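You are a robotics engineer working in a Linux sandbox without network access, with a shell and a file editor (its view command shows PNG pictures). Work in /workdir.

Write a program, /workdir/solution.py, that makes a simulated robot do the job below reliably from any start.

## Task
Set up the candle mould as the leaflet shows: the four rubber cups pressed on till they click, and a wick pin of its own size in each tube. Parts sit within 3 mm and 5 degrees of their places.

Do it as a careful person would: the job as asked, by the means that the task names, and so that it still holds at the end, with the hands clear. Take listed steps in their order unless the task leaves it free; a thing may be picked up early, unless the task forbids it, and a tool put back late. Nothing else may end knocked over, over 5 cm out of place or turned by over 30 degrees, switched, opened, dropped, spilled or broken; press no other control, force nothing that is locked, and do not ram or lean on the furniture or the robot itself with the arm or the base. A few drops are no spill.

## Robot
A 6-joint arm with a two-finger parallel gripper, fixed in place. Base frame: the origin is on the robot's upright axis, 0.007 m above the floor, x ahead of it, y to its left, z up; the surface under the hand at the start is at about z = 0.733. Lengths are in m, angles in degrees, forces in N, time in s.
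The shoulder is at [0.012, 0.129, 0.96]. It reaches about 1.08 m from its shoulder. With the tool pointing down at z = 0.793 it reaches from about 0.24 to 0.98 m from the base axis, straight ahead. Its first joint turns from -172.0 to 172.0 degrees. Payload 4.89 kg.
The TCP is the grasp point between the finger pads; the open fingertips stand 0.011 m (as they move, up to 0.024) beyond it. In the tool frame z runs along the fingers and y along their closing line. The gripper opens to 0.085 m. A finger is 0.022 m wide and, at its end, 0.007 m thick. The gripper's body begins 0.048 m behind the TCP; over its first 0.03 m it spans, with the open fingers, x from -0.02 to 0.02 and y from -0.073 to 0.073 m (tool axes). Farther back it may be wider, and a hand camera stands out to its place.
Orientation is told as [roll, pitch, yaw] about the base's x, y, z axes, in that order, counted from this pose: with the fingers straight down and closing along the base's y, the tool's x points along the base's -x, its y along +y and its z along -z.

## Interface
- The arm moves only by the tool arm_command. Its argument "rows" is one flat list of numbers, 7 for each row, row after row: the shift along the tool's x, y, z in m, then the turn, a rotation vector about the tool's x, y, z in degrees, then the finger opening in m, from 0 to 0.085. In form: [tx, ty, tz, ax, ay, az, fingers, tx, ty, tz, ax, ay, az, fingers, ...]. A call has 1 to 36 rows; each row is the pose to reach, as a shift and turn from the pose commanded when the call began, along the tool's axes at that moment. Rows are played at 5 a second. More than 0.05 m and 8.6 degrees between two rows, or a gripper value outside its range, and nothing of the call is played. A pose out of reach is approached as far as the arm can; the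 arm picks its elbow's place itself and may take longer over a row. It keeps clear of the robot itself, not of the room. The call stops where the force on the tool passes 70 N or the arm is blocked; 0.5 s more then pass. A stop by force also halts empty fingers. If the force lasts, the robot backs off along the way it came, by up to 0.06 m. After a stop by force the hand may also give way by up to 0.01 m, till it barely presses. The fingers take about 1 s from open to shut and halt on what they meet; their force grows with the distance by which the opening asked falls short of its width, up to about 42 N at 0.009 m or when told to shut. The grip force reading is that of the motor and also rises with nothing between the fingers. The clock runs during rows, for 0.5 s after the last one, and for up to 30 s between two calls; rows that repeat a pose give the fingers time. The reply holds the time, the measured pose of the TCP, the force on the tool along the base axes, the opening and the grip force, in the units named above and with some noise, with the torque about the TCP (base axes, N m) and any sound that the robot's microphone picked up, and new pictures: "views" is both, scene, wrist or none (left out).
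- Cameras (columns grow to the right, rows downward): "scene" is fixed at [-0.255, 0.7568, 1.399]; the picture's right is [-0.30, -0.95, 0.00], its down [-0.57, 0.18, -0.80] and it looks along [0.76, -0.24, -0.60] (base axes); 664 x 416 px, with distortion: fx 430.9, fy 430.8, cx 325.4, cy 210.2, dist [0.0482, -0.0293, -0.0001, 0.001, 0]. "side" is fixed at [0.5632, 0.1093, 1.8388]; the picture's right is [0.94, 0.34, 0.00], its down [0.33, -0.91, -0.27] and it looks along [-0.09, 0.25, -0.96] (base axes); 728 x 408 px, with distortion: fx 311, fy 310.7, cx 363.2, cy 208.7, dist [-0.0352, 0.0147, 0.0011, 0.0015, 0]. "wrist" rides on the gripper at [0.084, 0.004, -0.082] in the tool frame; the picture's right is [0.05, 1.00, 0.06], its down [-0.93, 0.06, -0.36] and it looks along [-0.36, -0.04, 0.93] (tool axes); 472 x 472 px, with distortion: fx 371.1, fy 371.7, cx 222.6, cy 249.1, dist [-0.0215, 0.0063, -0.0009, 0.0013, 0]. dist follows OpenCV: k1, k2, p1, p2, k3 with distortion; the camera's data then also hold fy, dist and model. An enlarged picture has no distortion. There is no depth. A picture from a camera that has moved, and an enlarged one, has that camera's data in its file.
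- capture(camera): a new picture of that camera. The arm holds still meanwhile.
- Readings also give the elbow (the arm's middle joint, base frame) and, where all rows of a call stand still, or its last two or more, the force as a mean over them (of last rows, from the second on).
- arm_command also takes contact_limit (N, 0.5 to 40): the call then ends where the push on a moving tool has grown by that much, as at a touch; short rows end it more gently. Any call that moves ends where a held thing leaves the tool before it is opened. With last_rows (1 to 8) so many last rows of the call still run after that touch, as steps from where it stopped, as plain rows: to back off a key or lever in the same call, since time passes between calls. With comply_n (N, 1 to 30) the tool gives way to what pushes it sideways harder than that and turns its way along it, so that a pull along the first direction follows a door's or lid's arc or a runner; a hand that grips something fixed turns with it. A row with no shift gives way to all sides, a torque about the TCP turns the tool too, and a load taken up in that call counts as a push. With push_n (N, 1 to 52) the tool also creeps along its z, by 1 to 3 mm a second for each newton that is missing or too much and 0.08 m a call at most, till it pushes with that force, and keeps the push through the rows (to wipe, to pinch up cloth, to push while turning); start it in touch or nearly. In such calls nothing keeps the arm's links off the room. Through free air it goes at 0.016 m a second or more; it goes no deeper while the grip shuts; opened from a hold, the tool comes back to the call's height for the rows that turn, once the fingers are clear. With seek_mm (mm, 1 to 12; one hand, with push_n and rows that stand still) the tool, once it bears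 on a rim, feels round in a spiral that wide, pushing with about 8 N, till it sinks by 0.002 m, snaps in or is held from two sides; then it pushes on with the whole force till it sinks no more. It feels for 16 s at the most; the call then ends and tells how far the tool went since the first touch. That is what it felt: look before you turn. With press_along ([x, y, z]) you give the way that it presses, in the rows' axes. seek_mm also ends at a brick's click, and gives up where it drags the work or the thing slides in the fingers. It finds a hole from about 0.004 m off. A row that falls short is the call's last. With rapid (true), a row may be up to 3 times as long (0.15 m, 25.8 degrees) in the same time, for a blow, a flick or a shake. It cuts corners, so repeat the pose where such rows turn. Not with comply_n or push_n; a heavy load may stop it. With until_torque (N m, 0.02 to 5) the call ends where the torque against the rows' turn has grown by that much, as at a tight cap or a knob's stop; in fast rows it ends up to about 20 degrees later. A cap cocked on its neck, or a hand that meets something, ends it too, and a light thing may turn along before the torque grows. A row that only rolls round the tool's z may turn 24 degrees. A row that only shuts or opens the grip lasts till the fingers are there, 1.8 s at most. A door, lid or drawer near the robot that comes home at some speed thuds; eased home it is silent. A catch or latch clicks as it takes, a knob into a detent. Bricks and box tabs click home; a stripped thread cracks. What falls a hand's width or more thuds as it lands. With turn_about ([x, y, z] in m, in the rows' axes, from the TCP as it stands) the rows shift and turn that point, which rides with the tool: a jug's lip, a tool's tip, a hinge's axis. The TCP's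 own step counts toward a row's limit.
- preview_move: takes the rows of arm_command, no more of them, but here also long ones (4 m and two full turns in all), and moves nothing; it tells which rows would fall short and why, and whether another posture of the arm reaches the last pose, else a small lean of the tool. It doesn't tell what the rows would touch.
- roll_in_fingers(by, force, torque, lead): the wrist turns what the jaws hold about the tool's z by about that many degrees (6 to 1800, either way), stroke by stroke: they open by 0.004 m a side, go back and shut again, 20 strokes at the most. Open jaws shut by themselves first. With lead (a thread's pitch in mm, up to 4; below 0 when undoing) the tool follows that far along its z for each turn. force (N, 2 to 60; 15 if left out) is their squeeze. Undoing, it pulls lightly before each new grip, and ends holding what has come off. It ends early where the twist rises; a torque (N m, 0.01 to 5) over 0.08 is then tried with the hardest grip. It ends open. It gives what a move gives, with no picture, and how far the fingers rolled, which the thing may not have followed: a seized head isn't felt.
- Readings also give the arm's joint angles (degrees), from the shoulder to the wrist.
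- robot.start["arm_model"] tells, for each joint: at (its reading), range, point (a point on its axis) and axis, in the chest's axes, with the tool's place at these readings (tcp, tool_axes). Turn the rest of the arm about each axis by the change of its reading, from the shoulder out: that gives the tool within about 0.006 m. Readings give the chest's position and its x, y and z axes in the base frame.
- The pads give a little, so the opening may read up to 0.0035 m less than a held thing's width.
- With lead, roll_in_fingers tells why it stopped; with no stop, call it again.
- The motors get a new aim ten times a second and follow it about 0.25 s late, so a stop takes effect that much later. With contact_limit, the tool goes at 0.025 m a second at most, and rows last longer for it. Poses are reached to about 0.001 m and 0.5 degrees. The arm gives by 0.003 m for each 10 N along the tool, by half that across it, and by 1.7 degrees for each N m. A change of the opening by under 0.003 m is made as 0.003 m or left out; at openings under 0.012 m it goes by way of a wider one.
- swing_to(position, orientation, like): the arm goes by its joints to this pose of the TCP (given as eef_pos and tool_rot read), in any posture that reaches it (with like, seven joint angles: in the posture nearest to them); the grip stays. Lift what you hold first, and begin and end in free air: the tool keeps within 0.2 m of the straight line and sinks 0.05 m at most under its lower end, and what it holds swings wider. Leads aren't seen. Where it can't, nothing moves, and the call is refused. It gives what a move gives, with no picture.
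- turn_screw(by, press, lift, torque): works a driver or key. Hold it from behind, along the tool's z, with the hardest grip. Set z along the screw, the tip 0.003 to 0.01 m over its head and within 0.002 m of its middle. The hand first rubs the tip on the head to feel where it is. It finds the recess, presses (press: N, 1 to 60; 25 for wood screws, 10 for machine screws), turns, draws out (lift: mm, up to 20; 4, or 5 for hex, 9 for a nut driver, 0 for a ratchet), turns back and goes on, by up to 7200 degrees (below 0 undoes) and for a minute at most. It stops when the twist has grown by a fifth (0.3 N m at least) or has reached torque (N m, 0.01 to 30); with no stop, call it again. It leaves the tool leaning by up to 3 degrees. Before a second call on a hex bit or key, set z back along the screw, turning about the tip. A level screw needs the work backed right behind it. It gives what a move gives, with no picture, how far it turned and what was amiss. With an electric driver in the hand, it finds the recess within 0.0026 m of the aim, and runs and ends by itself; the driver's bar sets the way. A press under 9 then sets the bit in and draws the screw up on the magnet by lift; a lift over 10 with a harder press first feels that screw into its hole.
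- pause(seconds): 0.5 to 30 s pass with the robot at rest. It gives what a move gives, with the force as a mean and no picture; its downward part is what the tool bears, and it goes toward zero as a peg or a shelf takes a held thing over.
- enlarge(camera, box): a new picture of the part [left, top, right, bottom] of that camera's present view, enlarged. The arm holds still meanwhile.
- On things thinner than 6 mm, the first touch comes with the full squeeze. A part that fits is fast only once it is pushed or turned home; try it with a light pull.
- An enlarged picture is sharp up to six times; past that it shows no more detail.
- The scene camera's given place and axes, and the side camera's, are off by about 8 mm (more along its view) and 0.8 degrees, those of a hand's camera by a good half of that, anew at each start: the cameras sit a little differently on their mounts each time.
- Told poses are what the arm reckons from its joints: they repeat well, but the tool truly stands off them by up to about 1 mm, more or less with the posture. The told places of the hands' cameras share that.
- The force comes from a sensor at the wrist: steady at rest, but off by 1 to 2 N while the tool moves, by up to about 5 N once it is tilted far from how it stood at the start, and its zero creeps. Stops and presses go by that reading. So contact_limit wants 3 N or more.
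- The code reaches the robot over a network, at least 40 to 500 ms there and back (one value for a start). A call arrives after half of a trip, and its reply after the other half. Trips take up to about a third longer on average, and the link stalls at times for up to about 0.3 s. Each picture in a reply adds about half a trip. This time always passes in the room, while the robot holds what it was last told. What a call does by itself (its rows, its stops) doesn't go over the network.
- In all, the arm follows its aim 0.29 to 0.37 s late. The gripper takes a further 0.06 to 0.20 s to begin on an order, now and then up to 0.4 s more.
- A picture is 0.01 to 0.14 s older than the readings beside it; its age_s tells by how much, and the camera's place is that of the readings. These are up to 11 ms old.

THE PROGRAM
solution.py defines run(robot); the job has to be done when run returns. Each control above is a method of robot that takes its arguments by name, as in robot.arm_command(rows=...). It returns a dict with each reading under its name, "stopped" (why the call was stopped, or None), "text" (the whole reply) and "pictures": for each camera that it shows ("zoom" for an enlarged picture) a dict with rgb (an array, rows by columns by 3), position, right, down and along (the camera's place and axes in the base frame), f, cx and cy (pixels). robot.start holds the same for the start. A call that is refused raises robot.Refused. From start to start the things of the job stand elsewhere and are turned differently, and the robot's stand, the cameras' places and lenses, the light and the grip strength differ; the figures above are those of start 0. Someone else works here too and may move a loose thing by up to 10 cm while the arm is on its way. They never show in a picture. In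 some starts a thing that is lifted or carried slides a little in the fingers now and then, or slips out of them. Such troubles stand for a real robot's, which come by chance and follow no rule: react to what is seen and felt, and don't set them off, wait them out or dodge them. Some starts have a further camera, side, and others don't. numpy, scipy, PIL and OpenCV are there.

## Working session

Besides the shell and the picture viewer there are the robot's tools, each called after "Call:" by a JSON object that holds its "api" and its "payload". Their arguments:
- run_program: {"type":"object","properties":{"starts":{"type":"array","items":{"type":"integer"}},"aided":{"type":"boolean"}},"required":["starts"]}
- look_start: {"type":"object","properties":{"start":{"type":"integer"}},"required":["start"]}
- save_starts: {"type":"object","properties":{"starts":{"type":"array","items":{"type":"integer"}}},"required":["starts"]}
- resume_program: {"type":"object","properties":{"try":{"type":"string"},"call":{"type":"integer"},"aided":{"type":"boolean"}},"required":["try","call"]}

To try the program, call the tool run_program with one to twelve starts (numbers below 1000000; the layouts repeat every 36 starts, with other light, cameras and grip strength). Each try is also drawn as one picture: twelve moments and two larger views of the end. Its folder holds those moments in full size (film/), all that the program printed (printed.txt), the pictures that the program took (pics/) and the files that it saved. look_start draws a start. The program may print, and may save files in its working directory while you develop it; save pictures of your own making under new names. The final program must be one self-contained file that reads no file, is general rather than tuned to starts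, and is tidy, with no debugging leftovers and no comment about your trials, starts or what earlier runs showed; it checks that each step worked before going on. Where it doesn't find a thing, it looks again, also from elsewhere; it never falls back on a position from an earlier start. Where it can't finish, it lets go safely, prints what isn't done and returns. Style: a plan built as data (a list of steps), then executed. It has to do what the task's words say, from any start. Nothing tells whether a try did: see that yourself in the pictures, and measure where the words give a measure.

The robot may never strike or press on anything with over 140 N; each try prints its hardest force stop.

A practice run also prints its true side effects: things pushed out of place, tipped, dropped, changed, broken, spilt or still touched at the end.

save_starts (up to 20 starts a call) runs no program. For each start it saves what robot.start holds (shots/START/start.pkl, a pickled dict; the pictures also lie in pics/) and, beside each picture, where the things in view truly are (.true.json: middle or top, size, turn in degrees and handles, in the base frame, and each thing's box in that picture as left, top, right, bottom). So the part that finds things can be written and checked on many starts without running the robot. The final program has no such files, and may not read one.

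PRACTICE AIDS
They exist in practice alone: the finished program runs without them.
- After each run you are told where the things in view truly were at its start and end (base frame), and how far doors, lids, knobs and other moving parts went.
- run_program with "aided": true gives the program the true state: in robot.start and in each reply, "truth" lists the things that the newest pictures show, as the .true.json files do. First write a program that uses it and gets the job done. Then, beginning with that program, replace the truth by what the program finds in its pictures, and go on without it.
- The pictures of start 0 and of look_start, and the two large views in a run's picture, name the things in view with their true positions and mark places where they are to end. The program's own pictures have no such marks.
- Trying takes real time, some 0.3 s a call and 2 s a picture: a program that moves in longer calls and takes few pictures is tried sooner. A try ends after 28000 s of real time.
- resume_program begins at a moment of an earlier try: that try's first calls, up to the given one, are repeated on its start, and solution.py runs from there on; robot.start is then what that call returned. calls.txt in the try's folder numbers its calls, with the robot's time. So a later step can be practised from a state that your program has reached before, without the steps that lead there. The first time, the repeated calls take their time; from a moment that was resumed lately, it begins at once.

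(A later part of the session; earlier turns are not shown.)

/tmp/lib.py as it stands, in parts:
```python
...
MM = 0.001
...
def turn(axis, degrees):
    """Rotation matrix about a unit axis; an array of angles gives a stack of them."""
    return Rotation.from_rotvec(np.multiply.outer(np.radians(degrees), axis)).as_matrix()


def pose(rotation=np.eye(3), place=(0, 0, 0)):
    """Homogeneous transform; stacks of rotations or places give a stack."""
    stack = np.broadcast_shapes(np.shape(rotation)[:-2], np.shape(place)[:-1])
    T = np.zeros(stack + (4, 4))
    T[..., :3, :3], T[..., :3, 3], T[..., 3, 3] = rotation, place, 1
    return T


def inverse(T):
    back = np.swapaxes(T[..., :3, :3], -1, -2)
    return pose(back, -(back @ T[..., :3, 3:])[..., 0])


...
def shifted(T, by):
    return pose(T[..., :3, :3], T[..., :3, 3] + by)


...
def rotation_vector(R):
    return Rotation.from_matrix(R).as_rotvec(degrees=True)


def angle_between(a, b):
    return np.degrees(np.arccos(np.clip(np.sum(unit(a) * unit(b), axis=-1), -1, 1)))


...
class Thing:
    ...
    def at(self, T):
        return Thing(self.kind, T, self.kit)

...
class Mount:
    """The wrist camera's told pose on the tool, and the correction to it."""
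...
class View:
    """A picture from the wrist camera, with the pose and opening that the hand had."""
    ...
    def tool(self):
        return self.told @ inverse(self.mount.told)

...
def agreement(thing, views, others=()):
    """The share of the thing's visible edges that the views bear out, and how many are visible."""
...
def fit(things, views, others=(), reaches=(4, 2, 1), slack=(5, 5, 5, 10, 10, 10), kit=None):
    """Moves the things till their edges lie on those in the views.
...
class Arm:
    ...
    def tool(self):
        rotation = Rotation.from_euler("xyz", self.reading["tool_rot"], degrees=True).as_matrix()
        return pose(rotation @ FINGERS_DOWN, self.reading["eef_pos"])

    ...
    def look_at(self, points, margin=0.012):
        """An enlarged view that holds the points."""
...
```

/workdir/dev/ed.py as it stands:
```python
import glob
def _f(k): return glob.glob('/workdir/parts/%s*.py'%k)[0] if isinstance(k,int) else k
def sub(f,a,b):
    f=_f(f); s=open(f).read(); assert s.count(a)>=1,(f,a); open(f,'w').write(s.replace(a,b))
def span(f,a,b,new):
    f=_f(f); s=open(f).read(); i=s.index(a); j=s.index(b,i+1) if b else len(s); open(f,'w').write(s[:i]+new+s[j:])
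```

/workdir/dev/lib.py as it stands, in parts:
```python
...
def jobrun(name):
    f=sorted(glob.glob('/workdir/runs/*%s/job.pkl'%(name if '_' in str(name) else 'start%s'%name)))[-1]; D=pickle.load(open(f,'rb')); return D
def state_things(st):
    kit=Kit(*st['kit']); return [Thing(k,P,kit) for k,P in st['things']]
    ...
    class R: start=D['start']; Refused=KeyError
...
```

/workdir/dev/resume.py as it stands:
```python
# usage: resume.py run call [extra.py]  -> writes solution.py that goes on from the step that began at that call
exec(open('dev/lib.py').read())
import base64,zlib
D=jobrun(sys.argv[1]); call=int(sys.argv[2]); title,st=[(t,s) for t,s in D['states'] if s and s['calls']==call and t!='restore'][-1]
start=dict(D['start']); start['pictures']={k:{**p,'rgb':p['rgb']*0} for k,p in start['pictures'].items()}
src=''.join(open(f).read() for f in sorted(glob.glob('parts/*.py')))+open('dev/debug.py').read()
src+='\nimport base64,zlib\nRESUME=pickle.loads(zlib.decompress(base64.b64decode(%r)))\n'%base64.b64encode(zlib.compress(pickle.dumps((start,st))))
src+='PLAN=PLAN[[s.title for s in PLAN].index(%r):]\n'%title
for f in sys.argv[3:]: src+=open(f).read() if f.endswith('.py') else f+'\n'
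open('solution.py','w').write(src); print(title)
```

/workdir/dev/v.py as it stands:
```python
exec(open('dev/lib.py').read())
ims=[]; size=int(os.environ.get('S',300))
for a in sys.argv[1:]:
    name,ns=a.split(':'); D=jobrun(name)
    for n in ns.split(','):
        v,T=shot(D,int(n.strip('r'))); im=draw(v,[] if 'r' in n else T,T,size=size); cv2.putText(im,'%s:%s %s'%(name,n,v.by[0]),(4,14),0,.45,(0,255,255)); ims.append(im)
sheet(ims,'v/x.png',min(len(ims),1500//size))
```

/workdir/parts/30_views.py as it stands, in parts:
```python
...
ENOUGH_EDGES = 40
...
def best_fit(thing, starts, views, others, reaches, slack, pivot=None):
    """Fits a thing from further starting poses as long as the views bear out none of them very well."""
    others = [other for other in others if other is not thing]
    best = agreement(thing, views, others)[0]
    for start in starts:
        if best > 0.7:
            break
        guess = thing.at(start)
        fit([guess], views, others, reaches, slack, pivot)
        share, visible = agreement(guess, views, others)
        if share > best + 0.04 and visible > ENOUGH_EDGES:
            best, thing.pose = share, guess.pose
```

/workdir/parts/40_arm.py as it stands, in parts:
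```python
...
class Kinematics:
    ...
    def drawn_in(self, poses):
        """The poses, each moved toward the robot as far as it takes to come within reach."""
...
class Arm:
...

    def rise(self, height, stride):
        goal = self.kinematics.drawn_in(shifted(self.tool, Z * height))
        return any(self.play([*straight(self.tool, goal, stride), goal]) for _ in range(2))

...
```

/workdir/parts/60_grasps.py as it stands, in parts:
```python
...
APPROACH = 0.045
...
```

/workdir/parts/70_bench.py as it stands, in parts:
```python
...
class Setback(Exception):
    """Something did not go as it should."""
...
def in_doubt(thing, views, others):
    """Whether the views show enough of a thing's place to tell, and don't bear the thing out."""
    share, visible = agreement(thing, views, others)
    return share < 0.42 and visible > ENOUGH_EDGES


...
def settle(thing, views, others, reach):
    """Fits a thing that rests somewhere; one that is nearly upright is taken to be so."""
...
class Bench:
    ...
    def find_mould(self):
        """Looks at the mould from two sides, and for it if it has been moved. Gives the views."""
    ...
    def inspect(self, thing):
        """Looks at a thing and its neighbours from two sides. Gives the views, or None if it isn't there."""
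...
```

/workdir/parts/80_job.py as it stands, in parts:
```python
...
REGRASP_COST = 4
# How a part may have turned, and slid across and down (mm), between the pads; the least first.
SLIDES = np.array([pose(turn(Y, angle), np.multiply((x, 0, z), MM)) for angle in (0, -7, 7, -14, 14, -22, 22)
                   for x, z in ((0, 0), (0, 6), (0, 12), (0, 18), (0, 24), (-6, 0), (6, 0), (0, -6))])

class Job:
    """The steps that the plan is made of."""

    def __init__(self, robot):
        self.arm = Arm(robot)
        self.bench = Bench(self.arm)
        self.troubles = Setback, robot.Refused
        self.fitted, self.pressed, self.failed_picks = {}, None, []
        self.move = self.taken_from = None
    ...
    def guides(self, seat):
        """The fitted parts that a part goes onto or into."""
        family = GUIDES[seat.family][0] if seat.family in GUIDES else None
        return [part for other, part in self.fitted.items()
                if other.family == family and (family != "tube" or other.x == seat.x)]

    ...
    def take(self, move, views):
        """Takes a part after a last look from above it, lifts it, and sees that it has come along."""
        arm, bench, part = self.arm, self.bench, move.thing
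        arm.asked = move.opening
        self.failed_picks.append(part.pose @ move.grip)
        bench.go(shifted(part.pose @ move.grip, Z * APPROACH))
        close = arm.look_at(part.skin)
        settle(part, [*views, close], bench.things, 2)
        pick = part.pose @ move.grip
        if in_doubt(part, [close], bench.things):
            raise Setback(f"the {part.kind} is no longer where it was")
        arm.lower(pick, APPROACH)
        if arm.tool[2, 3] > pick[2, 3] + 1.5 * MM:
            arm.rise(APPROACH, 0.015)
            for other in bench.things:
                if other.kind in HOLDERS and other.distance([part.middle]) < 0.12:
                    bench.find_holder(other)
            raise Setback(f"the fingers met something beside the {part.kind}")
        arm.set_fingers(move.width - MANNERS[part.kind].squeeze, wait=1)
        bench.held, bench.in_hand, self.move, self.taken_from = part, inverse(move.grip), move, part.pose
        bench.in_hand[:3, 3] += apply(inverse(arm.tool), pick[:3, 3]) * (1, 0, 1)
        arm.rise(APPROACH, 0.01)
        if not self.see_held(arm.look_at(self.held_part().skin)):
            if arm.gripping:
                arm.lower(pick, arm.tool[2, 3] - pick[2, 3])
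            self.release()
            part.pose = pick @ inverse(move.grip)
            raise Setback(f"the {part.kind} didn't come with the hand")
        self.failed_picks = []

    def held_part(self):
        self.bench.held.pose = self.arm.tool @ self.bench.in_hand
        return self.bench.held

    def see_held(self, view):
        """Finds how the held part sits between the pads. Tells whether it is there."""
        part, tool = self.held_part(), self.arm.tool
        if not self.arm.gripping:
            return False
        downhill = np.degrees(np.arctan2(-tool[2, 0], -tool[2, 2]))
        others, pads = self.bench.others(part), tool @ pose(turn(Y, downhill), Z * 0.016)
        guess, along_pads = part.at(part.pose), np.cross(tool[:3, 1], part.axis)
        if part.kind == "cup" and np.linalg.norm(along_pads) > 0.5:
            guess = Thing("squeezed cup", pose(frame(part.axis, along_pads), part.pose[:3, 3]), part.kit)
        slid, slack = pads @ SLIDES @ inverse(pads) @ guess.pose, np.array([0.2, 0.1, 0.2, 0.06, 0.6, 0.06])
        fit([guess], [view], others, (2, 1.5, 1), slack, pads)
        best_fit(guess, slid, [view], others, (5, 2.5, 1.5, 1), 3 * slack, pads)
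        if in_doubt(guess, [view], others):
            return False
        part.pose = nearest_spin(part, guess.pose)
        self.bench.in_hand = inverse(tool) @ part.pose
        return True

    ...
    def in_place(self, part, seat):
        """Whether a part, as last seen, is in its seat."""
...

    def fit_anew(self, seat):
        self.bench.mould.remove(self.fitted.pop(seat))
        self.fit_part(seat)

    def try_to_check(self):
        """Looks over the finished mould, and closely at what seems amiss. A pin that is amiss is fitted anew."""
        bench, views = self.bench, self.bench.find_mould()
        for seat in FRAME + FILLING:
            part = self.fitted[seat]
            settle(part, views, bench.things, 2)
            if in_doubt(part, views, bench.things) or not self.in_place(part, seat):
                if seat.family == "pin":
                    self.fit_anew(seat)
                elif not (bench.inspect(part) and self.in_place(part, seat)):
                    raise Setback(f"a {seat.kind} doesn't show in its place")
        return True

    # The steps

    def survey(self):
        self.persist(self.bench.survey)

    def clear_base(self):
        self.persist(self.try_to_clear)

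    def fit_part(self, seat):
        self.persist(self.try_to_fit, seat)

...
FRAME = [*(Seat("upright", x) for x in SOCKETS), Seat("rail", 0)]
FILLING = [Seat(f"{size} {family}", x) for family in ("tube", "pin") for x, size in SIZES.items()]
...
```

```bash
cd /workdir && sed -n '/== fit the stout pin at -29/,/== check/p' runs/033_start130/out.txt | cut -c1-140; S=400 python dev/v.py "033_start130:113,114,115,116,117,118"
```

```text
 865 == fit the stout pin at -29 mm call 428
 872 inspect stout pin[0.735 0.236 0.745]/68 [-0.4 0 0.3] v111:0.82/179 v112:0.82/176 
 872 take cost 2.7 hold 0 tilt 18>50 open +32 call 432
 884   lower short -0.2 
 889   held [-5.2 23.3] 6.3 w-0.4/22N v113:0.83/177 v114:0.42/168 
 898   held [4.5 2.8] 1.7 w-0.4/22N v115:0.46/172 
 898   mould [-0.6 -1 0] v115:0.76/793 
 903   lower short 19.3 touch
 921   press (8,) [0.6 0.3 -6] [3.3, 0.5, 6.9] None
 922   lower short 13.0 touch
 940   press (8,) [-1.4 2 -2.9] [5.8, -1.2, 7.1] None
 945   held [-6.1 -3.8] -5.0 w-0.4/22N v115:0.85/174 v116:0.47/166 
 945   mould [0.3 0.6 0] v116:0.72/745 
 950   lower short 14.8 touch
 968   press (8,) [-0.5 -2.1 0] [3.4, 2.3, 6.6] None
 971   held [2.8 -5.5] 0.2 w-0.4/21N v116:0.79/169 v117:0.54/157 
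 971   mould [0 -0.5 0] v117:0.72/890 
 975   lower short 35.0 touch
 981   press (8,) [2 -1.2 -16.3] [1.9, 1.2, 0.9] it sank and bears again, or is held from two sides
 983   lower short 18.9 touch
1000   press (8,) [-0.7 -2 -0.2] [3.6, 2.7, 8.1] None
1002 SETBACK the stout pin didn't go in v117:0.82/181 call 469
1018   lower short 0.3 
1027 inspect stout pin[0.395 0.576 0.744]/66 [-0.6 0.6 -0.9] v118:0.04/179! 
1044   GONE slim tube[0.546 0.568 0.81]/0 0.22/453
1044 search 1/1 4s v120-122 stout pin[0.411 0.525 0.746]/68:0.68
1055 inspect stout pin[0.411 0.525 0.745]/68 [0 0.2 -1] v123:0.84/180 v124:0.82/185 
1055 take cost 3.8 hold 0 tilt 2>70 open +32 call 499
1064   lower short 0.2 
1069   held [-0.2 -0.2] 0.4 w-0.4/21N v125:0.81/182 v126:0.81/164 
1079   held [0.1 0.1] -0.1 w-0.4/21N v127:0.84/165 
1079   mould [-0.3 0 0] v127:0.72/501 
1085   lower short 1.9 touch
1096   mould [0.6 -1.4 -0.4] v129:0.75/1236 
1096 inspect stout pin[0.518 0.466 0.854]/0 [2.2 0.2 -0.9] v128:0.80/139 v129:0.84/113 
1096   in_place stout pin -29 [0.3 -1.6 -0.3][0 0 0]  
1096 == fit the stout pin at +29 mm call 518
1104 inspect stout pin[0.935 0.348 0.746]/68 [1.3 -1.6 1.3] v130:0.77/177 v131:0.78/183 
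1104 take cost 4.9 hold 0 tilt 10>70 open +32 call 522
1112   lower short 0.3 
1117   held [0.1 0.2] 0.3 w-0.4/22N v132:0.84/154 v133:0.79/49 
1132   held [-0.1 0] 0.0 w-0.4/23N v134:0.82/48 
1132   mould [-0.7 3.1 0] v134:0.57/284 
1137   lower short 3.4 touch
1148   mould [-0.5 -0.9 -0.6] v136:0.66/1175 
1148 inspect stout pin[0.529 0.519 0.853]/0 [0.1 -0.8 -1.1] v135:0.83/139 v136:0.88/112 
1148   in_place stout pin 29 [-0.4 -0.1 -0.1][0 0 0]  
1148 == fit the slim pin at -81 mm call 542
1155 inspect slim pin[0.583 0.334 0.749]/111 [0.9 -0.8 1.3] v137:0.80/157 v138:0.84/156 
1155 take cost 8.6 hold 1 tilt 9>35 open +22 call 546
1168   lower short -0.4 
1173   held [-0.1 -0.1] 0.3 w-0.4/20N v139:0.86/153 v140:0.85/140 
1185   held [-0.1 -0.1] 0.2 w-0.4/20N v141:0.77/140 
1189   lower short 2.2 touch
1198 inspect slim pin[0.396 0.575 0.741]/74 [0.1 -0.4 -1.5] v142:0.80/155 v143:0.78/157 
1198 take cost 2.4 hold 0 tilt 24>50 open +32 call 564
1206   lower short -0.7 
1212   held [0.2 0.2] 0.2 w0.0/22N v144:0.86/113 v145:0.76/55 
1220   held [0 0] -0.1 w0.0/22N v146:0.72/55 
1220   mould [-1 -0.4 0] v146:0.66/103 
1225   lower short 3.5 touch
1234   mould [0.6 0.5 0.2] v148:0.79/902 
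1234 inspect slim pin[0.5 0.417 0.854]/0 [-0.4 1 0] v147:0.77/106 v148:0.80/103 
1234   in_place slim pin -81 [0.5 -0.4 0.2][0 0 0]  
1234 == fit the slim pin at +81 mm call 583
1242 inspect slim pin[0.652 0.269 0.748]/110 [0.4 -0.3 0] v149:0.84/157 v150:0.86/151 
1242 take cost 7.8 hold 1 tilt 20>15 open +22 call 587
1248   lower short -0.2 
1253   held [-0.1 0] -0.1 w-0.4/20N v151:0.88/148 v152:0.77/130 
1266   held [-0.2 -0.2] 0.0 w-0.4/20N v153:0.78/129 
1270   lower short 1.6 touch
1278 inspect slim pin[0.395 0.575 0.742]/74 [-0.2 -0.4 -0.6] v154:0.79/155 v155:0.77/157 
1278 take cost 2.4 hold 0 tilt 24>50 open +32 call 604
1286   lower short -0.4 
1292   held [1.1 0.8] -1.8 w0.0/22N v156:0.79/152 v157:0.73/126 
1299   held [-0.1 0] 0.4 w0.0/22N v158:0.78/130 
1299   mould [1.2 0 0] v158:0.60/613 
1299   DOUBT slim tube[0.544 0.569 0.809]/0 v158:0.19/142
1316   lower short 0.0 
1326   mould [-0.5 -2.1 0.4] v160:0.72/1274 
1326 inspect slim tube[0.546 0.569 0.815]/6 [1.7 0.5 5.9] v159:0.81/151 v160:0.82/150 
1326   NOT in place slim tube 81 [2.2 -1 6][0.4 -6.3 0]  
1326 take cost 0.7 hold 0 tilt 6>0 open +22 call 626
1335   lower short -0.5 
1340   held [-0.1 0.7] 2.1 w-2.1/20N v161:0.81/135 v162:0.70/101 
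1346   held [-0.1 0] -0.0 w-2.1/20N v163:0.73/121 
1346   mould [1.1 0.3 0] v163:0.45/1116 
1354   lower short 1.8 touch
1366   mould [-1.6 -1.1 0.5] v165:0.51/1174 
1366 inspect slim tube[0.546 0.567 0.809]/0 [0.8 -1.7 0.5] v164:0.70/151 v165:0.82/151 
1366   in_place slim tube 81 [0.3 -0.7 0][0 0 0]  
1366 SETBACK a tube was out of its seat  call 645
1374 inspect slim pin[0.395 0.574 0.742]/75 [-0.9 -0.8 -0.3] v166:0.77/154 v167:0.79/147 
1374 take cost 2.4 hold 0 tilt 25>50 open +32 call 649
1387   lower short -0.0 
1392   held [-5.7 2.3] -0.8 w-0.4/24N v168:0.88/114 v169:0.83/53 
1400   held [0.1 0.1] 0.2 w-0.4/24N v170:0.77/54 
1400   mould [0 0 0] v170:0.20/325 !
1414   lower short 0.5 
1427   mould [0.2 1.5 -1.5] v172:0.49/2823 
1427 SETBACK the mould was moved  call 679
1436 inspect slim pin[0.394 0.574 0.742]/75 [-1 0.4 -0.7] v173:0.80/155 v174:0.79/148 
1436 take cost 2.4 hold 0 tilt 25>50 open +32 call 683
1442   lower short -1.0 
1447   held [0.1 0.1] -0.2 w-0.4/23N v175:0.87/114 v176:0.80/52 
1456   held [0.1 0.1] 0.1 w-0.4/22N v177:0.78/52 
1456   mould [0 0 0] v177:0.23/378 !
1473   lower short 0.3 
1487   mould [0.1 -0.3 -0.1] v179:0.46/2808 
1487 SETBACK the mould was moved  call 712
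1496 inspect slim pin[0.394 0.574 0.741]/74 [-1 -0.8 -0.9] v180:0.82/155 v181:0.80/148 
1496 take cost 2.4 hold 0 tilt 24>50 open +32 call 716
1507   lower short 0.2 
1512   held [0.5 0.3] -0.4 w-0.4/22N v182:0.79/153 v183:0.76/126 
1519   held [-0.2 -0.2] 0.1 w-0.4/22N v184:0.83/128 
1519   mould [0.7 2.9 0] v184:0.46/617 
1524   lower short 3.1 touch
1535   mould [0.8 -3.5 0.4] v186:0.57/828 
1535 inspect slim pin[0.545 0.569 0.853]/0 [2.2 -0.1 0.7] v185:0.77/106 v186:0.83/100 
1535   in_place slim pin 81 [0 0.7 0.3][0 0 0]  
1535 == check the finished mould call 736
```

View /workdir/v/x.png

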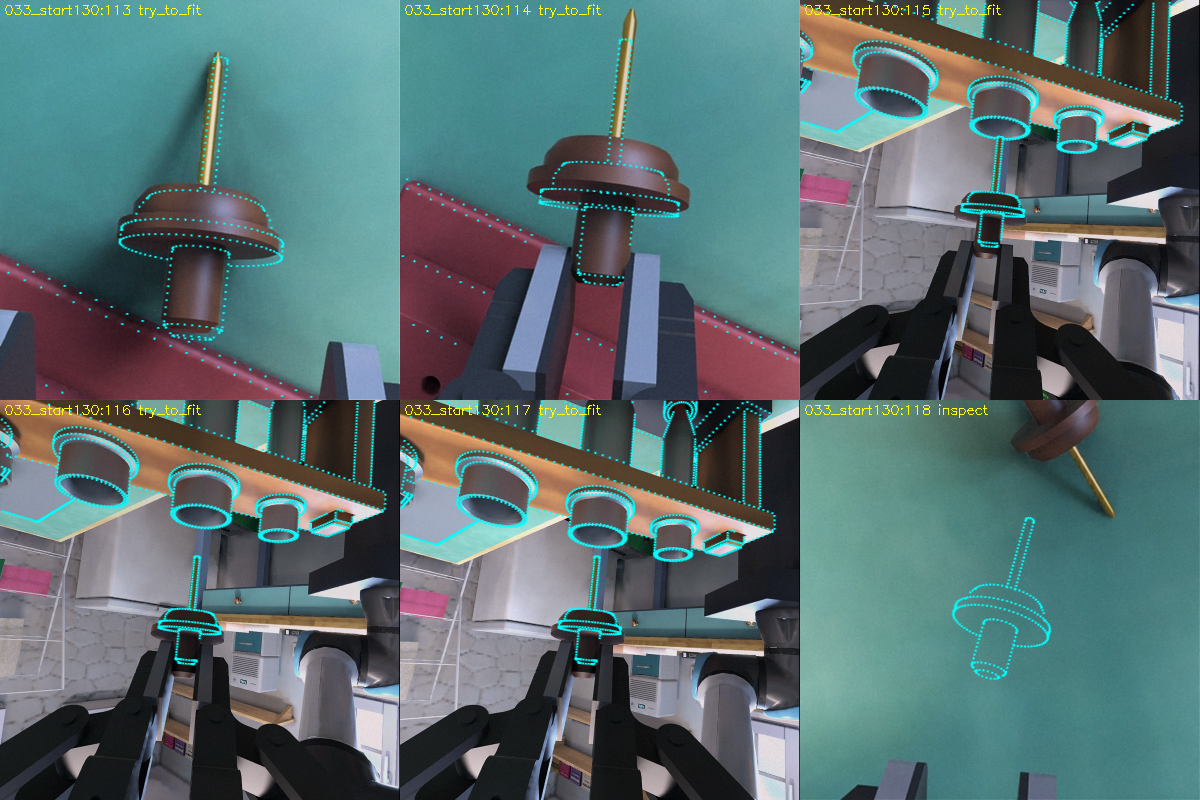

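```bash
cd /workdir && cat dev/t19.py; sed -n 1,110p parts/60_grasps.py; cat > dev/t29.py <<'E'
exec(open('dev/lib.py').read())
def mk(D,n,m):
    d=D['shots'][n]; v=View.__new__(View); v.__dict__.update(d,rgb=cv2.imdecode(d['jpg'],1),mount=m,_tones={}); return v
D=jobrun('033_start130'); st=D['shots'][114]['state']; m=Mount(st['told'],st['fix']); T=state_things(st); part=T[st['held']]; others=[t for t in T if t is not part]
for n in (114,115,116,117):
    v=mk(D,n,m); tool=v.tool; P=tool@st['in_hand']; pads=tool@pose(place=Z*.016); R=[]
    for a,x,z in product((-30,-15,0,15,30),(-10,-5,0,5,10),(-6,0,6)):
        g=part.at(pads@pose(turn(Y,a),np.array([x,0,z])*MM)@inverse(pads)@P)
        fit([g],[v],others,(5,2.5,1.5,1),(2,.3,2,.2,5,.2),pads); S=inverse(pads)@g.pose@inverse(P)@pads
        R.append((round(agreement(g,[v],others)[0],2),(S[:3,3]/MM).round(1).tolist(),rotation_vector(S[:3,:3]).round(1).tolist(),(a,x,z)))
    R.sort(reverse=True); print(n,'downhill',np.degrees(np.arctan2(-tool[2,0],-tool[2,2]))); [print('  ',r) for r in R[:5]]
E
timeout 500 python dev/t29.py
```

```text
exec(open('dev/lib.py').read())
N={v:k for k,v in NAMES.items()}
for name in sys.argv[1:]:
    D=jobrun(name); quiet=0; tt=0
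    for n,d in enumerate(D['shots']):
        st=d['state']
        if not st or st['held'] is None or d['by'][0] in('look_round',) or d['by'][1]=='look_round': continue
        job=fakejob(D,st); b=job.bench; b.held=b.things[st['held']]; b.in_hand=P=st['in_hand'].copy()
        v=View.__new__(View); v.__dict__.update(d,rgb=cv2.imdecode(d['jpg'],1),mount=Mount(st['told'],st['fix']),_tones={})
        job.arm.reading=dict(tool_rot=Rotation.from_matrix(v.tool[:3,:3]@FINGERS_DOWN).as_euler('xyz',degrees=True),eef_pos=v.tool[:3,3],gripper_force=20,grip_width=d['opening']); job.arm.asked=st['asked']
        t=job.held_part(); t0=t.at(t.pose); c=time.time(); r=job.see_held(v); tt=max(tt,time.time()-c)
        mvd=(apply(b.in_hand@inverse(P),Z*.016)-Z*.016)[::2]/MM; rot=rotation_vector(b.in_hand[:3,:3]@P[:3,:3].T)[1]
        tr=''; bad=False
        c=[o for o in d['truth'] or () if o['name']==N[t.kind]]
        if c:
            o=min(c,key=lambda o:np.linalg.norm(t.middle-o['centre'])); e=[(np.linalg.norm(o['centre']-u.middle)/MM,o['tilt']-angle_between(u.axis,Z)) for u in (t0,t)]
            tr='true %.0f/%.0f -> %.0f/%.0f'%(*e[0],*e[1]); bad=e[1][0]>3 or abs(e[1][1])>3
        if bad or not r or abs(rot)>1.5 or np.abs(mvd).max()>1.2: print(name,n,t.kind,r,mvd.round(1),'%.1f'%rot,'%.2f>%.2f'%tuple(agreement(u,[v],b.others(t))[0] for u in (t0,t)),tr)
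        else: quiet+=1
    print(name,'quiet',quiet,'max %.1fs'%tt)
# ---------------------------------------------------------------- taking hold

class Hold(NamedTuple):
    """Two opposite points (mm) where the pads may take a thing, which is alike for some length up its axis.

    Only a firm hold will do for fitting the thing. bite: how far (mm) the pads should reach past the points.
    sides: from where the hand may come, as angles round the line between the points. release: how much
    wider (mm) the fingers open to let go; they must not then match another width of the thing and catch it.
    """
    left: tuple
    right: tuple
    length: float = 0
    cost: float = 0
    firm: bool = False
    bite: float = 3
    sides: range = range(0, 360, 10)
    release: float = 10


def across(width, low, high, side=Y, off_axis=0, **traits):
    middle = Z * low + np.cross(Z, side) * off_axis
    return Hold(tuple(middle - side * width / 2), tuple(middle + side * width / 2), high - low, **traits)


def cup_holds():
    top, middle = across(22, 8.5, 16, firm=True, sides=range(-30, 31, 10)), across(22, 4, 12, cost=0.3)
    rims = [across(22, low, low + 5, cost=0.6, sides=range(0, 360, 5)) for low in (0, 11)]
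    return [top, middle, *rims, Hold((0, 6, 0), (0, 6, 16), cost=2, sides=range(1))]


def upright_holds():
    faces = [across(13.7, 78, 98, firm=True), across(13.7, 10, 30)]
    edges = [across(width, low, low + 12, X, off_axis, cost=cost, firm=low > 60) for off_axis in (-4, 4)
             for width, low, cost in ((49.6, 72, 0.6), (23.8, 94, 1.4), (49.6, 44, 0.4), (49.6, 12, 1.4))]
    return faces + edges


def tube_holds(bore):
    neck = across(2 * bore + 3, 97, 112, firm=True)
    body = [across(2 * bore + 1.4, 58, 76), across(2 * bore + 1.4, 74, 90, cost=0.3),
            across(2 * bore + 1.4, 44, 60, cost=0.3), across(2 * bore + 1.4, 28, 42, cost=1)]
    collar_and_mouth = Hold((0, bore + 3, 91.6), (0, bore - 2.1, 112.1), cost=2, bite=1, sides=range(1))
    return [neck, *body, collar_and_mouth]


def pin_holds(bore):
    knob = across(12, 45, 59, firm=True, release=6)
    rim, wire = across(2 * bore + 3.4, 40, 43, cost=1), across(3, 15, 31, cost=1.5)
    head, ends = Hold((0, 3 - bore, 33), (0, 4, 61), cost=2), Hold((0, 0, 0), (0, 2, 61), cost=2)
    return [knob, rim, wire, head, ends]


HOLDS = {
    "cup": cup_holds(),
    "upright": upright_holds(),
    "rail": [across(52, 0, 12, off_axis=x, cost=abs(x) / 20, firm=abs(x) < 40) for x in (0, -30, 30, -55, 55)],
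    **{f"{size} tube": tube_holds(bore) for size, bore in BORE.items()},
    **{f"{size} pin": pin_holds(bore) for size, bore in BORE.items()},
}
APPROACH = 0.045
SHUT, RUN_UP, NUDGE = 0.002, 0.019, 0.014


@lru_cache(maxsize=None)
def grips(shape, hold):
    """Poses of the tool on a shape that take it by a hold, each with its cost and the width between the pads."""
    left, right = np.multiply([hold.left, hold.right], shape.mm)
    width, closing, bite = np.linalg.norm(right - left), unit(right - left), hold.bite * MM
    tip = tip_reach(width)
    line = (left + right) / 2 + np.outer(np.linspace(0, hold.length, 16), Z) * shape.mm
    offsets = np.array([(x, 0, tip / MM - depth) for x in range(-10, 11) for depth in range(2, 18)]) * MM
    found = []
    for R in turn(closing, hold.sides) @ np.roll(frame(closing, -Z), -1, axis=1):
        held, body = ((points - line.mean(0)) @ R + offsets[:, None] for points in (line, shape.skin[::2]))
        cover = np.clip(np.minimum((11 - np.abs(held[..., 0]) / MM) / 3, (tip - held[..., 2]) / bite), 0, 1.5)
        cover = np.minimum(cover, 0.7 + 0.2 * cover).mean(1)
        aside, wide, beyond = np.abs(body[..., 0]), np.abs(body[..., 1]) > width / 2 + 0.5 * MM, body[..., 2] - tip
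        fouled = (wide & (aside < 12.5 * MM) & (beyond < bite - 1.5 * MM)) | ((aside < 0.04) & (beyond < -0.05))
        costs = hold.cost + 4 * (1 - cover) + (np.abs(offsets[:, 0]) / 30 + (tip - offsets[:, 2]) / 100) / MM
        kept = []
        for k in np.argsort(costs):
            apart = all(np.linalg.norm(offsets[k] - offsets[j]) > 2.5 * MM for j in kept)
            deeper = bool(kept) and offsets[k, 2] < offsets[kept[0], 2] - 1.5 * MM
            if cover[k] > 0.5 and apart and not deeper and not fouled[k].any():
                kept.append(k)
        found += [(pose(R, line.mean(0) - R @ offsets[k]), costs[k], width, hold) for k in kept]
    return found


class Site:
    """The room round one place: how far a point is, sideways, from anything that stands about as high."""

    HALF, HEIGHT, AMPLE = 110, 160, 6

    def __init__(self, things, centre):
        level = things[0].kit.level
        self.corner = np.r_[centre[:2] - self.HALF * MM, level]
        ground = self.corner[:2] + (np.moveaxis(np.indices((2 * self.HALF,) * 2), 0, -1) + 0.5) * MM
        heights = (Relief(things, level, 0, MM).under(ground) - level) / MM
        tops = np.clip(heights + 1.8, 0, self.HEIGHT - 1).astype(int)
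        self.gaps = np.full((self.HEIGHT, *tops.shape), self.AMPLE, np.float32)
        levels = np.union1d([0], tops)
        for low, high in zip(levels, levels[1:]):
            gaps = cv2.distanceTransform(np.uint8(tops < high), cv2.DIST_L2, 3) - 0.5
            self.gaps[low:high, 1:-1, 1:-1] = np.minimum(gaps, self.AMPLE)[1:-1, 1:-1]

    def gap(self, poses, opening):
        """For each tool pose, the least room (mm) round the fingers."""
        points = hand_shape(round(opening, 3)).skin @ np.swapaxes(poses[:, :3, :3], 1, 2) + poses[:, None, :3, 3]
        cells = np.clip((points - self.corner) / MM, 0, np.roll(self.gaps.shape, -1) - 1).astype(int)
114 downhill -18.047459009767792
   (0.8, [9.9, 0.2, 3.1], [-0.3, -0.0, 0.3], (0, 10, 0))
   (0.78, [10.0, 0.2, 2.9], [-0.1, -0.2, 0.3], (-15, 10, 0))
   (0.78, [9.6, 0.2, 3.6], [-0.2, -0.0, 0.2], (0, 10, 6))
   (0.51, [11.3, 0.2, 4.3], [-0.1, -6.8, 0.2], (-15, 10, 6))
   (0.48, [6.3, 0.3, 6.2], [-0.1, 5.5, 0.1], (0, 5, 6))
115 downhill 56.16384021637696
   (0.76, [10.0, 0.2, 2.9], [-0.2, 0.0, 0.3], (0, 10, 0))
   (0.76, [9.7, 0.2, 3.5], [-0.2, 0.0, 0.3], (0, 10, 6))
   (0.75, [10.1, 0.2, 2.7], [-0.2, -0.3, 0.3], (-15, 10, 0))
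   (0.52, [10.3, 0.0, 4.2], [-0.1, -12.9, 0.1], (-15, 10, 6))
   (0.48, [13.8, -0.0, 1.6], [0.0, -25.4, -0.0], (-30, 10, 6))
116 downhill 57.919723717448605
   (0.84, [4.2, -0.1, -2.9], [0.0, -6.2, -0.0], (0, 5, -6))
   (0.84, [4.2, -0.1, -2.9], [0.0, -6.5, -0.1], (-15, 5, -6))
   (0.84, [3.8, -0.1, -2.3], [0.0, -6.5, -0.1], (-15, 0, 0))
   (0.83, [4.2, -0.1, -2.9], [0.0, -6.8, -0.1], (-30, 5, -6))
   (0.8, [3.2, -0.2, -1.1], [0.0, -6.0, -0.1], (-15, 0, 6))
117 downhill 53.252236125559556
   (0.82, [4.1, -0.1, -2.9], [0.1, -5.6, -0.1], (0, 5, -6))
   (0.82, [4.1, -0.1, -2.9], [0.1, -5.9, -0.1], (-15, 5, -6))
   (0.82, [3.6, -0.2, -2.0], [0.0, -5.8, -0.1], (-15, 0, 0))
   (0.81, [4.1, -0.1, -3.0], [0.0, -6.2, -0.2], (-30, 5, -6))
   (0.8, [3.1, -0.2, -1.2], [0.0, -5.6, -0.1], (-15, 0, 6))
```

```bash
cd /workdir && for d in runs/0[123]*; do [ -f $d/out.txt ] && awk -v n=$(basename $d) '/==/{s=$5" "$6} / take /{t=$8} / held \[/{l=$0; gsub(/[][]/,"",l); split(l,a," "); if (a[3]*a[3]+a[4]*a[4]>9 || a[5]*a[5]>25) print n,s,t,a[3],a[4],a[5],a[6],$NF}' $d/out.txt; done | cut -c1-110 | tail -60
```

```text
019_start55 slim tube 26>60 -1.1 -0.6 7.3 w-2.5/19N v94:0.79/88
019_start74 rail at 0>0 0 3.6 -0.2 w-0.2/32N v73:0.72/168
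021_start62 upright at 30>60 -2.3 5.6 -0.4 w0.4/44N 0]/0
023_start67 slim pin 32>5 -1 -0.4 7.5 w-0.1/35N v164:0.83/113
023_start67 slim pin 25>50 4.7 0.2 1.3 w-0.3/22N v168:0.77/136
023_start68 slim pin 30>5 -5.9 0.1 0.1 w0.1/37N v133:0.64/30
023_start68 slim pin 30>5 -0.3 5.7 -1.6 w0.1/36N v134:0.62/34
024_start72 upright at 0>0 0.5 6.1 -0.2 w-0.0/31N v68:0.69/98
025_start75 upright at 20>20 1.3 5.5 0.0 w0.2/37N v61:0.77/165
025_start75 stout tube 0>0 -0.3 5 0.2 w-2.6/18N v82:0.73/150
027_start81 upright at 0>0 -0.1 5.5 0.2 w0.3/27N v61:0.76/89
027_start81 rail at 0>0 -0.1 3.4 -0.1 w-0.2/28N v68:0.75/162
027_start82 slim pin 15>60 -1 5.1 1.2 w-0.5/23N v140:0.78/133
028_start83 stout pin 28>40 1.3 2 -25.4 w-0.3/24N v138:0.65/136
028_start85 upright at 0>0 -5 0.9 -3.8 w0.2/29N v55:0.63/115
028_start86 upright at 0>0 0.3 6.3 -0.1 w0.5/28N v61:0.79/99
028_start86 stout pin 18>50 0.5 1.2 -9.6 w-0.3/16N v130:0.82/143
029_start85 stout tube 40>50 0.2 -0.2 -9.2 w-2.4/18N v18:0.77/196
030_start88 stout pin 38>30 1.7 4.2 1.7 w-0.4/22N v133:0.74/142
030_start88 slim pin 30>5 -5.2 -3 -7.1 w0.2/33N v151:0.73/21
030_start88 slim pin 30>5 -0.6 18 14.2 w0.2/32N v152:0.52/28
030_start90 stout pin 2>1 0 -5.8 -22.4 w-0.0/34N v119:0.74/31
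030_start90 stout pin 2>1 -5.4 -1.9 -7.4 w-0.0/34N v120:0.72/29
030_start90 slim pin 30>5 -0.3 -5.8 22.4 w-0.0/34N v149:0.59/28
031_start91 cup at 10>10 1.9 1.4 -8.7 w-5.6/12N v41:0.82/71
031_start91 cup at 14>10 3.1 -4.4 6.8 w0.0/31N v50:0.60/70
031_start91 upright at 0>0 -0.2 5.7 -0.1 w0.2/29N v81:0.74/103
031_start91 rail at 0>0 0.2 5.6 -0.3 w-0.1/27N v89:0.76/189
031_start92 upright at 0>0 -0.1 5.8 -0.1 w0.5/34N v59:0.72/104
031_start92 upright at 0>0 -0.4 5.5 0.3 w0.5/33N v66:0.71/91
032_start95 upright at 20>20 0.1 -1.2 -10.8 w0.1/25N v62:0.75/90
033_start130 stout pin 18>50 -5.2 23.3 6.3 w-0.4/22N v114:0.42/168
033_start130 stout pin 18>50 4.5 2.8 1.7 w-0.4/22N v115:0.46/172
033_start130 stout pin 18>50 -6.1 -3.8 -5.0 w-0.4/22N v116:0.47/166
033_start130 stout pin 18>50 2.8 -5.5 0.2 w-0.4/21N v117:0.54/157
033_start130 slim pin 25>50 -5.7 2.3 -0.8 w-0.4/24N v169:0.83/53
033_start99 upright at 0>0 0.4 6 -0.3 w0.3/28N v56:0.78/107
```

```bash
cd /workdir && python - <<'E'
exec(open('dev/ed.py').read())
span(80,"# How a part may have turned","class Job:",'''

def slides():
    """How a part may have turned, and slid across and down, between the pads; the least first."""
    ways = np.array(list(product(range(-28, 29, 7), range(-15, 16, 5), range(-6, 25, 6))))
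    sizes = np.linalg.norm(ways / (30, 18, 27), axis=1)
    return np.array([pose(turn(Y, angle), (x * MM, 0, z * MM))
                     for angle, x, z in ways[np.argsort(sizes)[:np.sum(sizes < 1)]]])


''')
sub(80,"pads @ SLIDES @","pads @ slides() @")
sub(30,"        if share > best + 0.04 and visible > ENOUGH_EDGES:","        if share > max(best + 0.04, 0.55) and visible > ENOUGH_EDGES:")
sub(40,'''    def rise(self, height, stride):
        goal = self.kinematics.drawn_in(shifted(self.tool, Z * height))''','''    def rise(self, height, stride, along=Z):
        goal = self.kinematics.drawn_in(shifted(self.tool, along * height))''')
sub(80,'''        arm.rise(APPROACH, 0.01)
        if not self.see_held(arm.look_at(self.held_part().skin)):
            if arm.gripping:''','''        if part.family == "tube" and angle_between(part.axis, Z) < 12:
            arm.rise(2 * APPROACH, 0.01, along=part.axis)
        else:
            arm.rise(APPROACH, 0.01)
        if not self.see_held(arm.look_at(self.held_part().skin)):
            if arm.gripping:''')
span(80,"    def fit_anew(","    # The steps",'''    def fit_anew(self, seat):
        """Fits a part again that may have left its seat. A tube's pin is laid aside meanwhile."""
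        riders = [other for other in self.fitted if seat.family == "tube" and self.guides(other) == [self.fitted[seat]]]
        for rider in riders:
            self.bench.mould.remove(self.fitted.pop(rider))
            self.clear_base()
        self.bench.mould.remove(self.fitted.pop(seat))
        for empty in (seat, *riders):
            self.fit_part(empty)

    def try_to_check(self):
        """Looks over the mould, and closely at what seems amiss. Tells whether nothing had to be fitted anew."""
        bench, views = self.bench, self.bench.find_mould()
        for seat in FRAME + FILLING:
            part = self.fitted[seat]
            settle(part, views, bench.things, 2)
            fine = self.in_place(part, seat) and not in_doubt(part, views, bench.things)
            if not (fine or bench.inspect(part) and self.in_place(part, seat)):
                if seat in FRAME:
                    raise Setback(f"the {seat.kind} doesn't show in its place")
                self.fit_anew(seat)
                return False
        return True

''')
E
awk 'length>120' parts/*.py; grep -n -B6 -A12 "def slides" parts/80_job.py; python -c "
exec(open('dev/lib.py').read()); print(len(slides()))"; echo 033_start130 031_start91 030_start88 028_start83 028_start85 030_start90 | xargs -P 2 -n 3 timeout 560 python dev/t19.py
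```

```text
35-# What a family goes onto or into, the height (mm) at which that guides it, and how far below that it ends.
36-GUIDES = {"rail": ("upright", 105, 15.5), "tube": ("rail", 12, 91.5), "pin": ("tube", 112, 40)}
37-ATTEMPTS, LIKE_SETBACKS = 24, 4
38-REGRASP_COST = 4
39-
40-
41:def slides():
42-    """How a part may have turned, and slid across and down, between the pads; the least first."""
43-    ways = np.array(list(product(range(-28, 29, 7), range(-15, 16, 5), range(-6, 25, 6))))
44-    sizes = np.linalg.norm(ways / (30, 18, 27), axis=1)
45-    return np.array([pose(turn(Y, angle), (x * MM, 0, z * MM))
46-                     for angle, x, z in ways[np.argsort(sizes)[:np.sum(sizes < 1)]]])
47-
48-
49-class Job:
50-    """The steps that the plan is made of."""
51-
52-    def __init__(self, robot):
53-        self.arm = Arm(robot)
230
033_start130 114 stout pin True [9.8 3.3] -0.0 0.32>0.78 
033_start130 115 stout pin False [0. 0.] 0.0 0.40>0.40 
033_start130 116 stout pin True [  1.9 -16.8] -7.7 0.27>0.56 
033_start130 117 stout pin True [ 4.7 -8.9] -0.3 0.48>0.56 
033_start130 162 slim tube True [-0.4  0.4] 2.1 0.52>0.70 
033_start130 169 slim pin True [-5.1  1.8] -0.7 0.29>0.81 
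033_start130 quiet 44 max 4.3s
031_start91 18 slim tube True [-0.8 -0.7] 2.1 0.38>0.70 
031_start91 41 cup True [1.6 1.2] -9.0 0.29>0.44 
031_start91 50 cup True [-0.   0.1] 10.0 0.76>0.56 
031_start91 81 upright True [-0.2  5.7] -0.1 0.54>0.75 
031_start91 88 rail True [-0.2  2.7] 0.4 0.49>0.79 
031_start91 89 rail True [0.1 6.1] -0.3 0.18>0.74 
031_start91 117 slim tube True [-0.2  0. ] -3.1 0.46>0.78 
031_start91 quiet 32 max 2.7s
030_start88 53 cup False [0. 0.] 0.0 0.22>0.22 
030_start88 133 stout pin True [1.5 4.1] 1.6 0.43>0.73 
030_start88 quiet 42 max 3.6s
028_start83 68 rail False [-0.  0.] 0.0 0.13>0.13 
028_start83 76 rail False [0. 0.] 0.0 0.11>0.11 
028_start83 119 slim tube True [0.5 0.5] -2.1 0.51>0.68 
028_start83 138 stout pin True [1.1 1.9] -25.2 0.27>0.63 
028_start83 145 slim pin False [-0. -0.] 0.0 0.11>0.11 
028_start83 quiet 37 max 4.1s
028_start85 53 upright True [-0.4 17.6] -0.1 0.54>0.72 
028_start85 55 upright True [-4.4  0.8] -2.5 0.48>0.68 
028_start85 86 stout tube False [0. 0.] 0.0 0.13>0.13 
028_start85 95 stout tube False [-0. -0.] 0.0 0.17>0.17 
028_start85 quiet 18 max 4.3s
030_start90 93 slim tube True [0.3 0.4] -2.7 0.41>0.72 
030_start90 119 stout pin True [ 9.8 -6.3] 0.9 0.35>0.62 
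030_start90 quiet 40 max 3.6s
```

```bash
cd /workdir && python dev/resume.py 033_start130 736
```

```text
check the finished mould
```

Call:
{"api": "resume_program", "payload": {"try": "033_start130", "call": 736}}

```text
start 130: the program ran to its end; ended at 1683 s after 64 calls; force stops 0; side effects: none; picture: runs/034_start130/film.png
truly, at the start (base frame, m): candle mould base middle [0.523, 0.492, 0.75], turned 74.0 degrees; oak upright middle [0.209, 0.814, 0.796], turned 138.0 degrees; oak upright middle [0.309, 0.722, 0.796], turned -42.0 degrees; holed rail middle [0.309, 0.824, 0.756], turned -42.0 degrees; slim pewter tube middle [0.669, 0.406, 0.755], turned 47.0 degrees; slim wick pin middle [0.652, 0.269, 0.75], turned -71.0 degrees; stout pewter tube middle [0.869, 0.191, 0.789], turned 17.0 degrees; stout wick pin middle [0.735, 0.235, 0.746], turned -20.0 degrees; stout pewter tube middle [0.872, 0.285, 0.789], turned -104.0 degrees; stout wick pin middle [0.934, 0.349, 0.746], turned 29.0 degrees; slim pewter tube middle [0.762, 0.363, 0.755], turned 54.0 degrees; slim wick pin middle [0.582, 0.334, 0.75], turned -177.0 degrees; rubber cup middle [0.097, 0.857, 0.743], turned -115.0 degrees; rubber cup middle [0.233, 0.761, 0.75], turned -14.0 degrees; rubber cup middle [0.217, 0.692, 0.75], turned 91.0 degrees; rubber cup middle [0.36, 0.7, 0.75], turned 171.0 degrees
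truly, at the end (base frame, m): candle mould base middle [0.523, 0.492, 0.75], turned 74.0 degrees; oak upright middle [0.556, 0.606, 0.8], turned 164.0 degrees; oak upright middle [0.491, 0.379, 0.8], turned 164.0 degrees; holed rail middle [0.523, 0.493, 0.839], turned -106.0 degrees; slim pewter tube middle [0.502, 0.418, 0.81], turned -34.0 degrees; slim wick pin middle [0.544, 0.569, 0.855], turned -127.0 degrees; stout pewter tube middle [0.516, 0.467, 0.816], turned 12.0 degrees; stout wick pin middle [0.515, 0.465, 0.861], turned -23.0 degrees; stout pewter tube middle [0.531, 0.521, 0.816], turned 92.0 degrees; stout wick pin middle [0.531, 0.517, 0.861], turned -137.0 degrees; slim pewter tube middle [0.544, 0.568, 0.81], turned 156.0 degrees; slim wick pin middle [0.502, 0.418, 0.855], turned -64.0 degrees; rubber cup middle [0.515, 0.465, 0.754], turned -115.0 degrees; rubber cup middle [0.531, 0.519, 0.754], turned 90.0 degrees; rubber cup middle [0.502, 0.417, 0.754], turned -73.0 degrees; rubber cup middle [0.545, 0.567, 0.754], turned -141.0 degrees
Stopped, as the stout tube can't be taken where it lies. Not done: check the finished mould.
```

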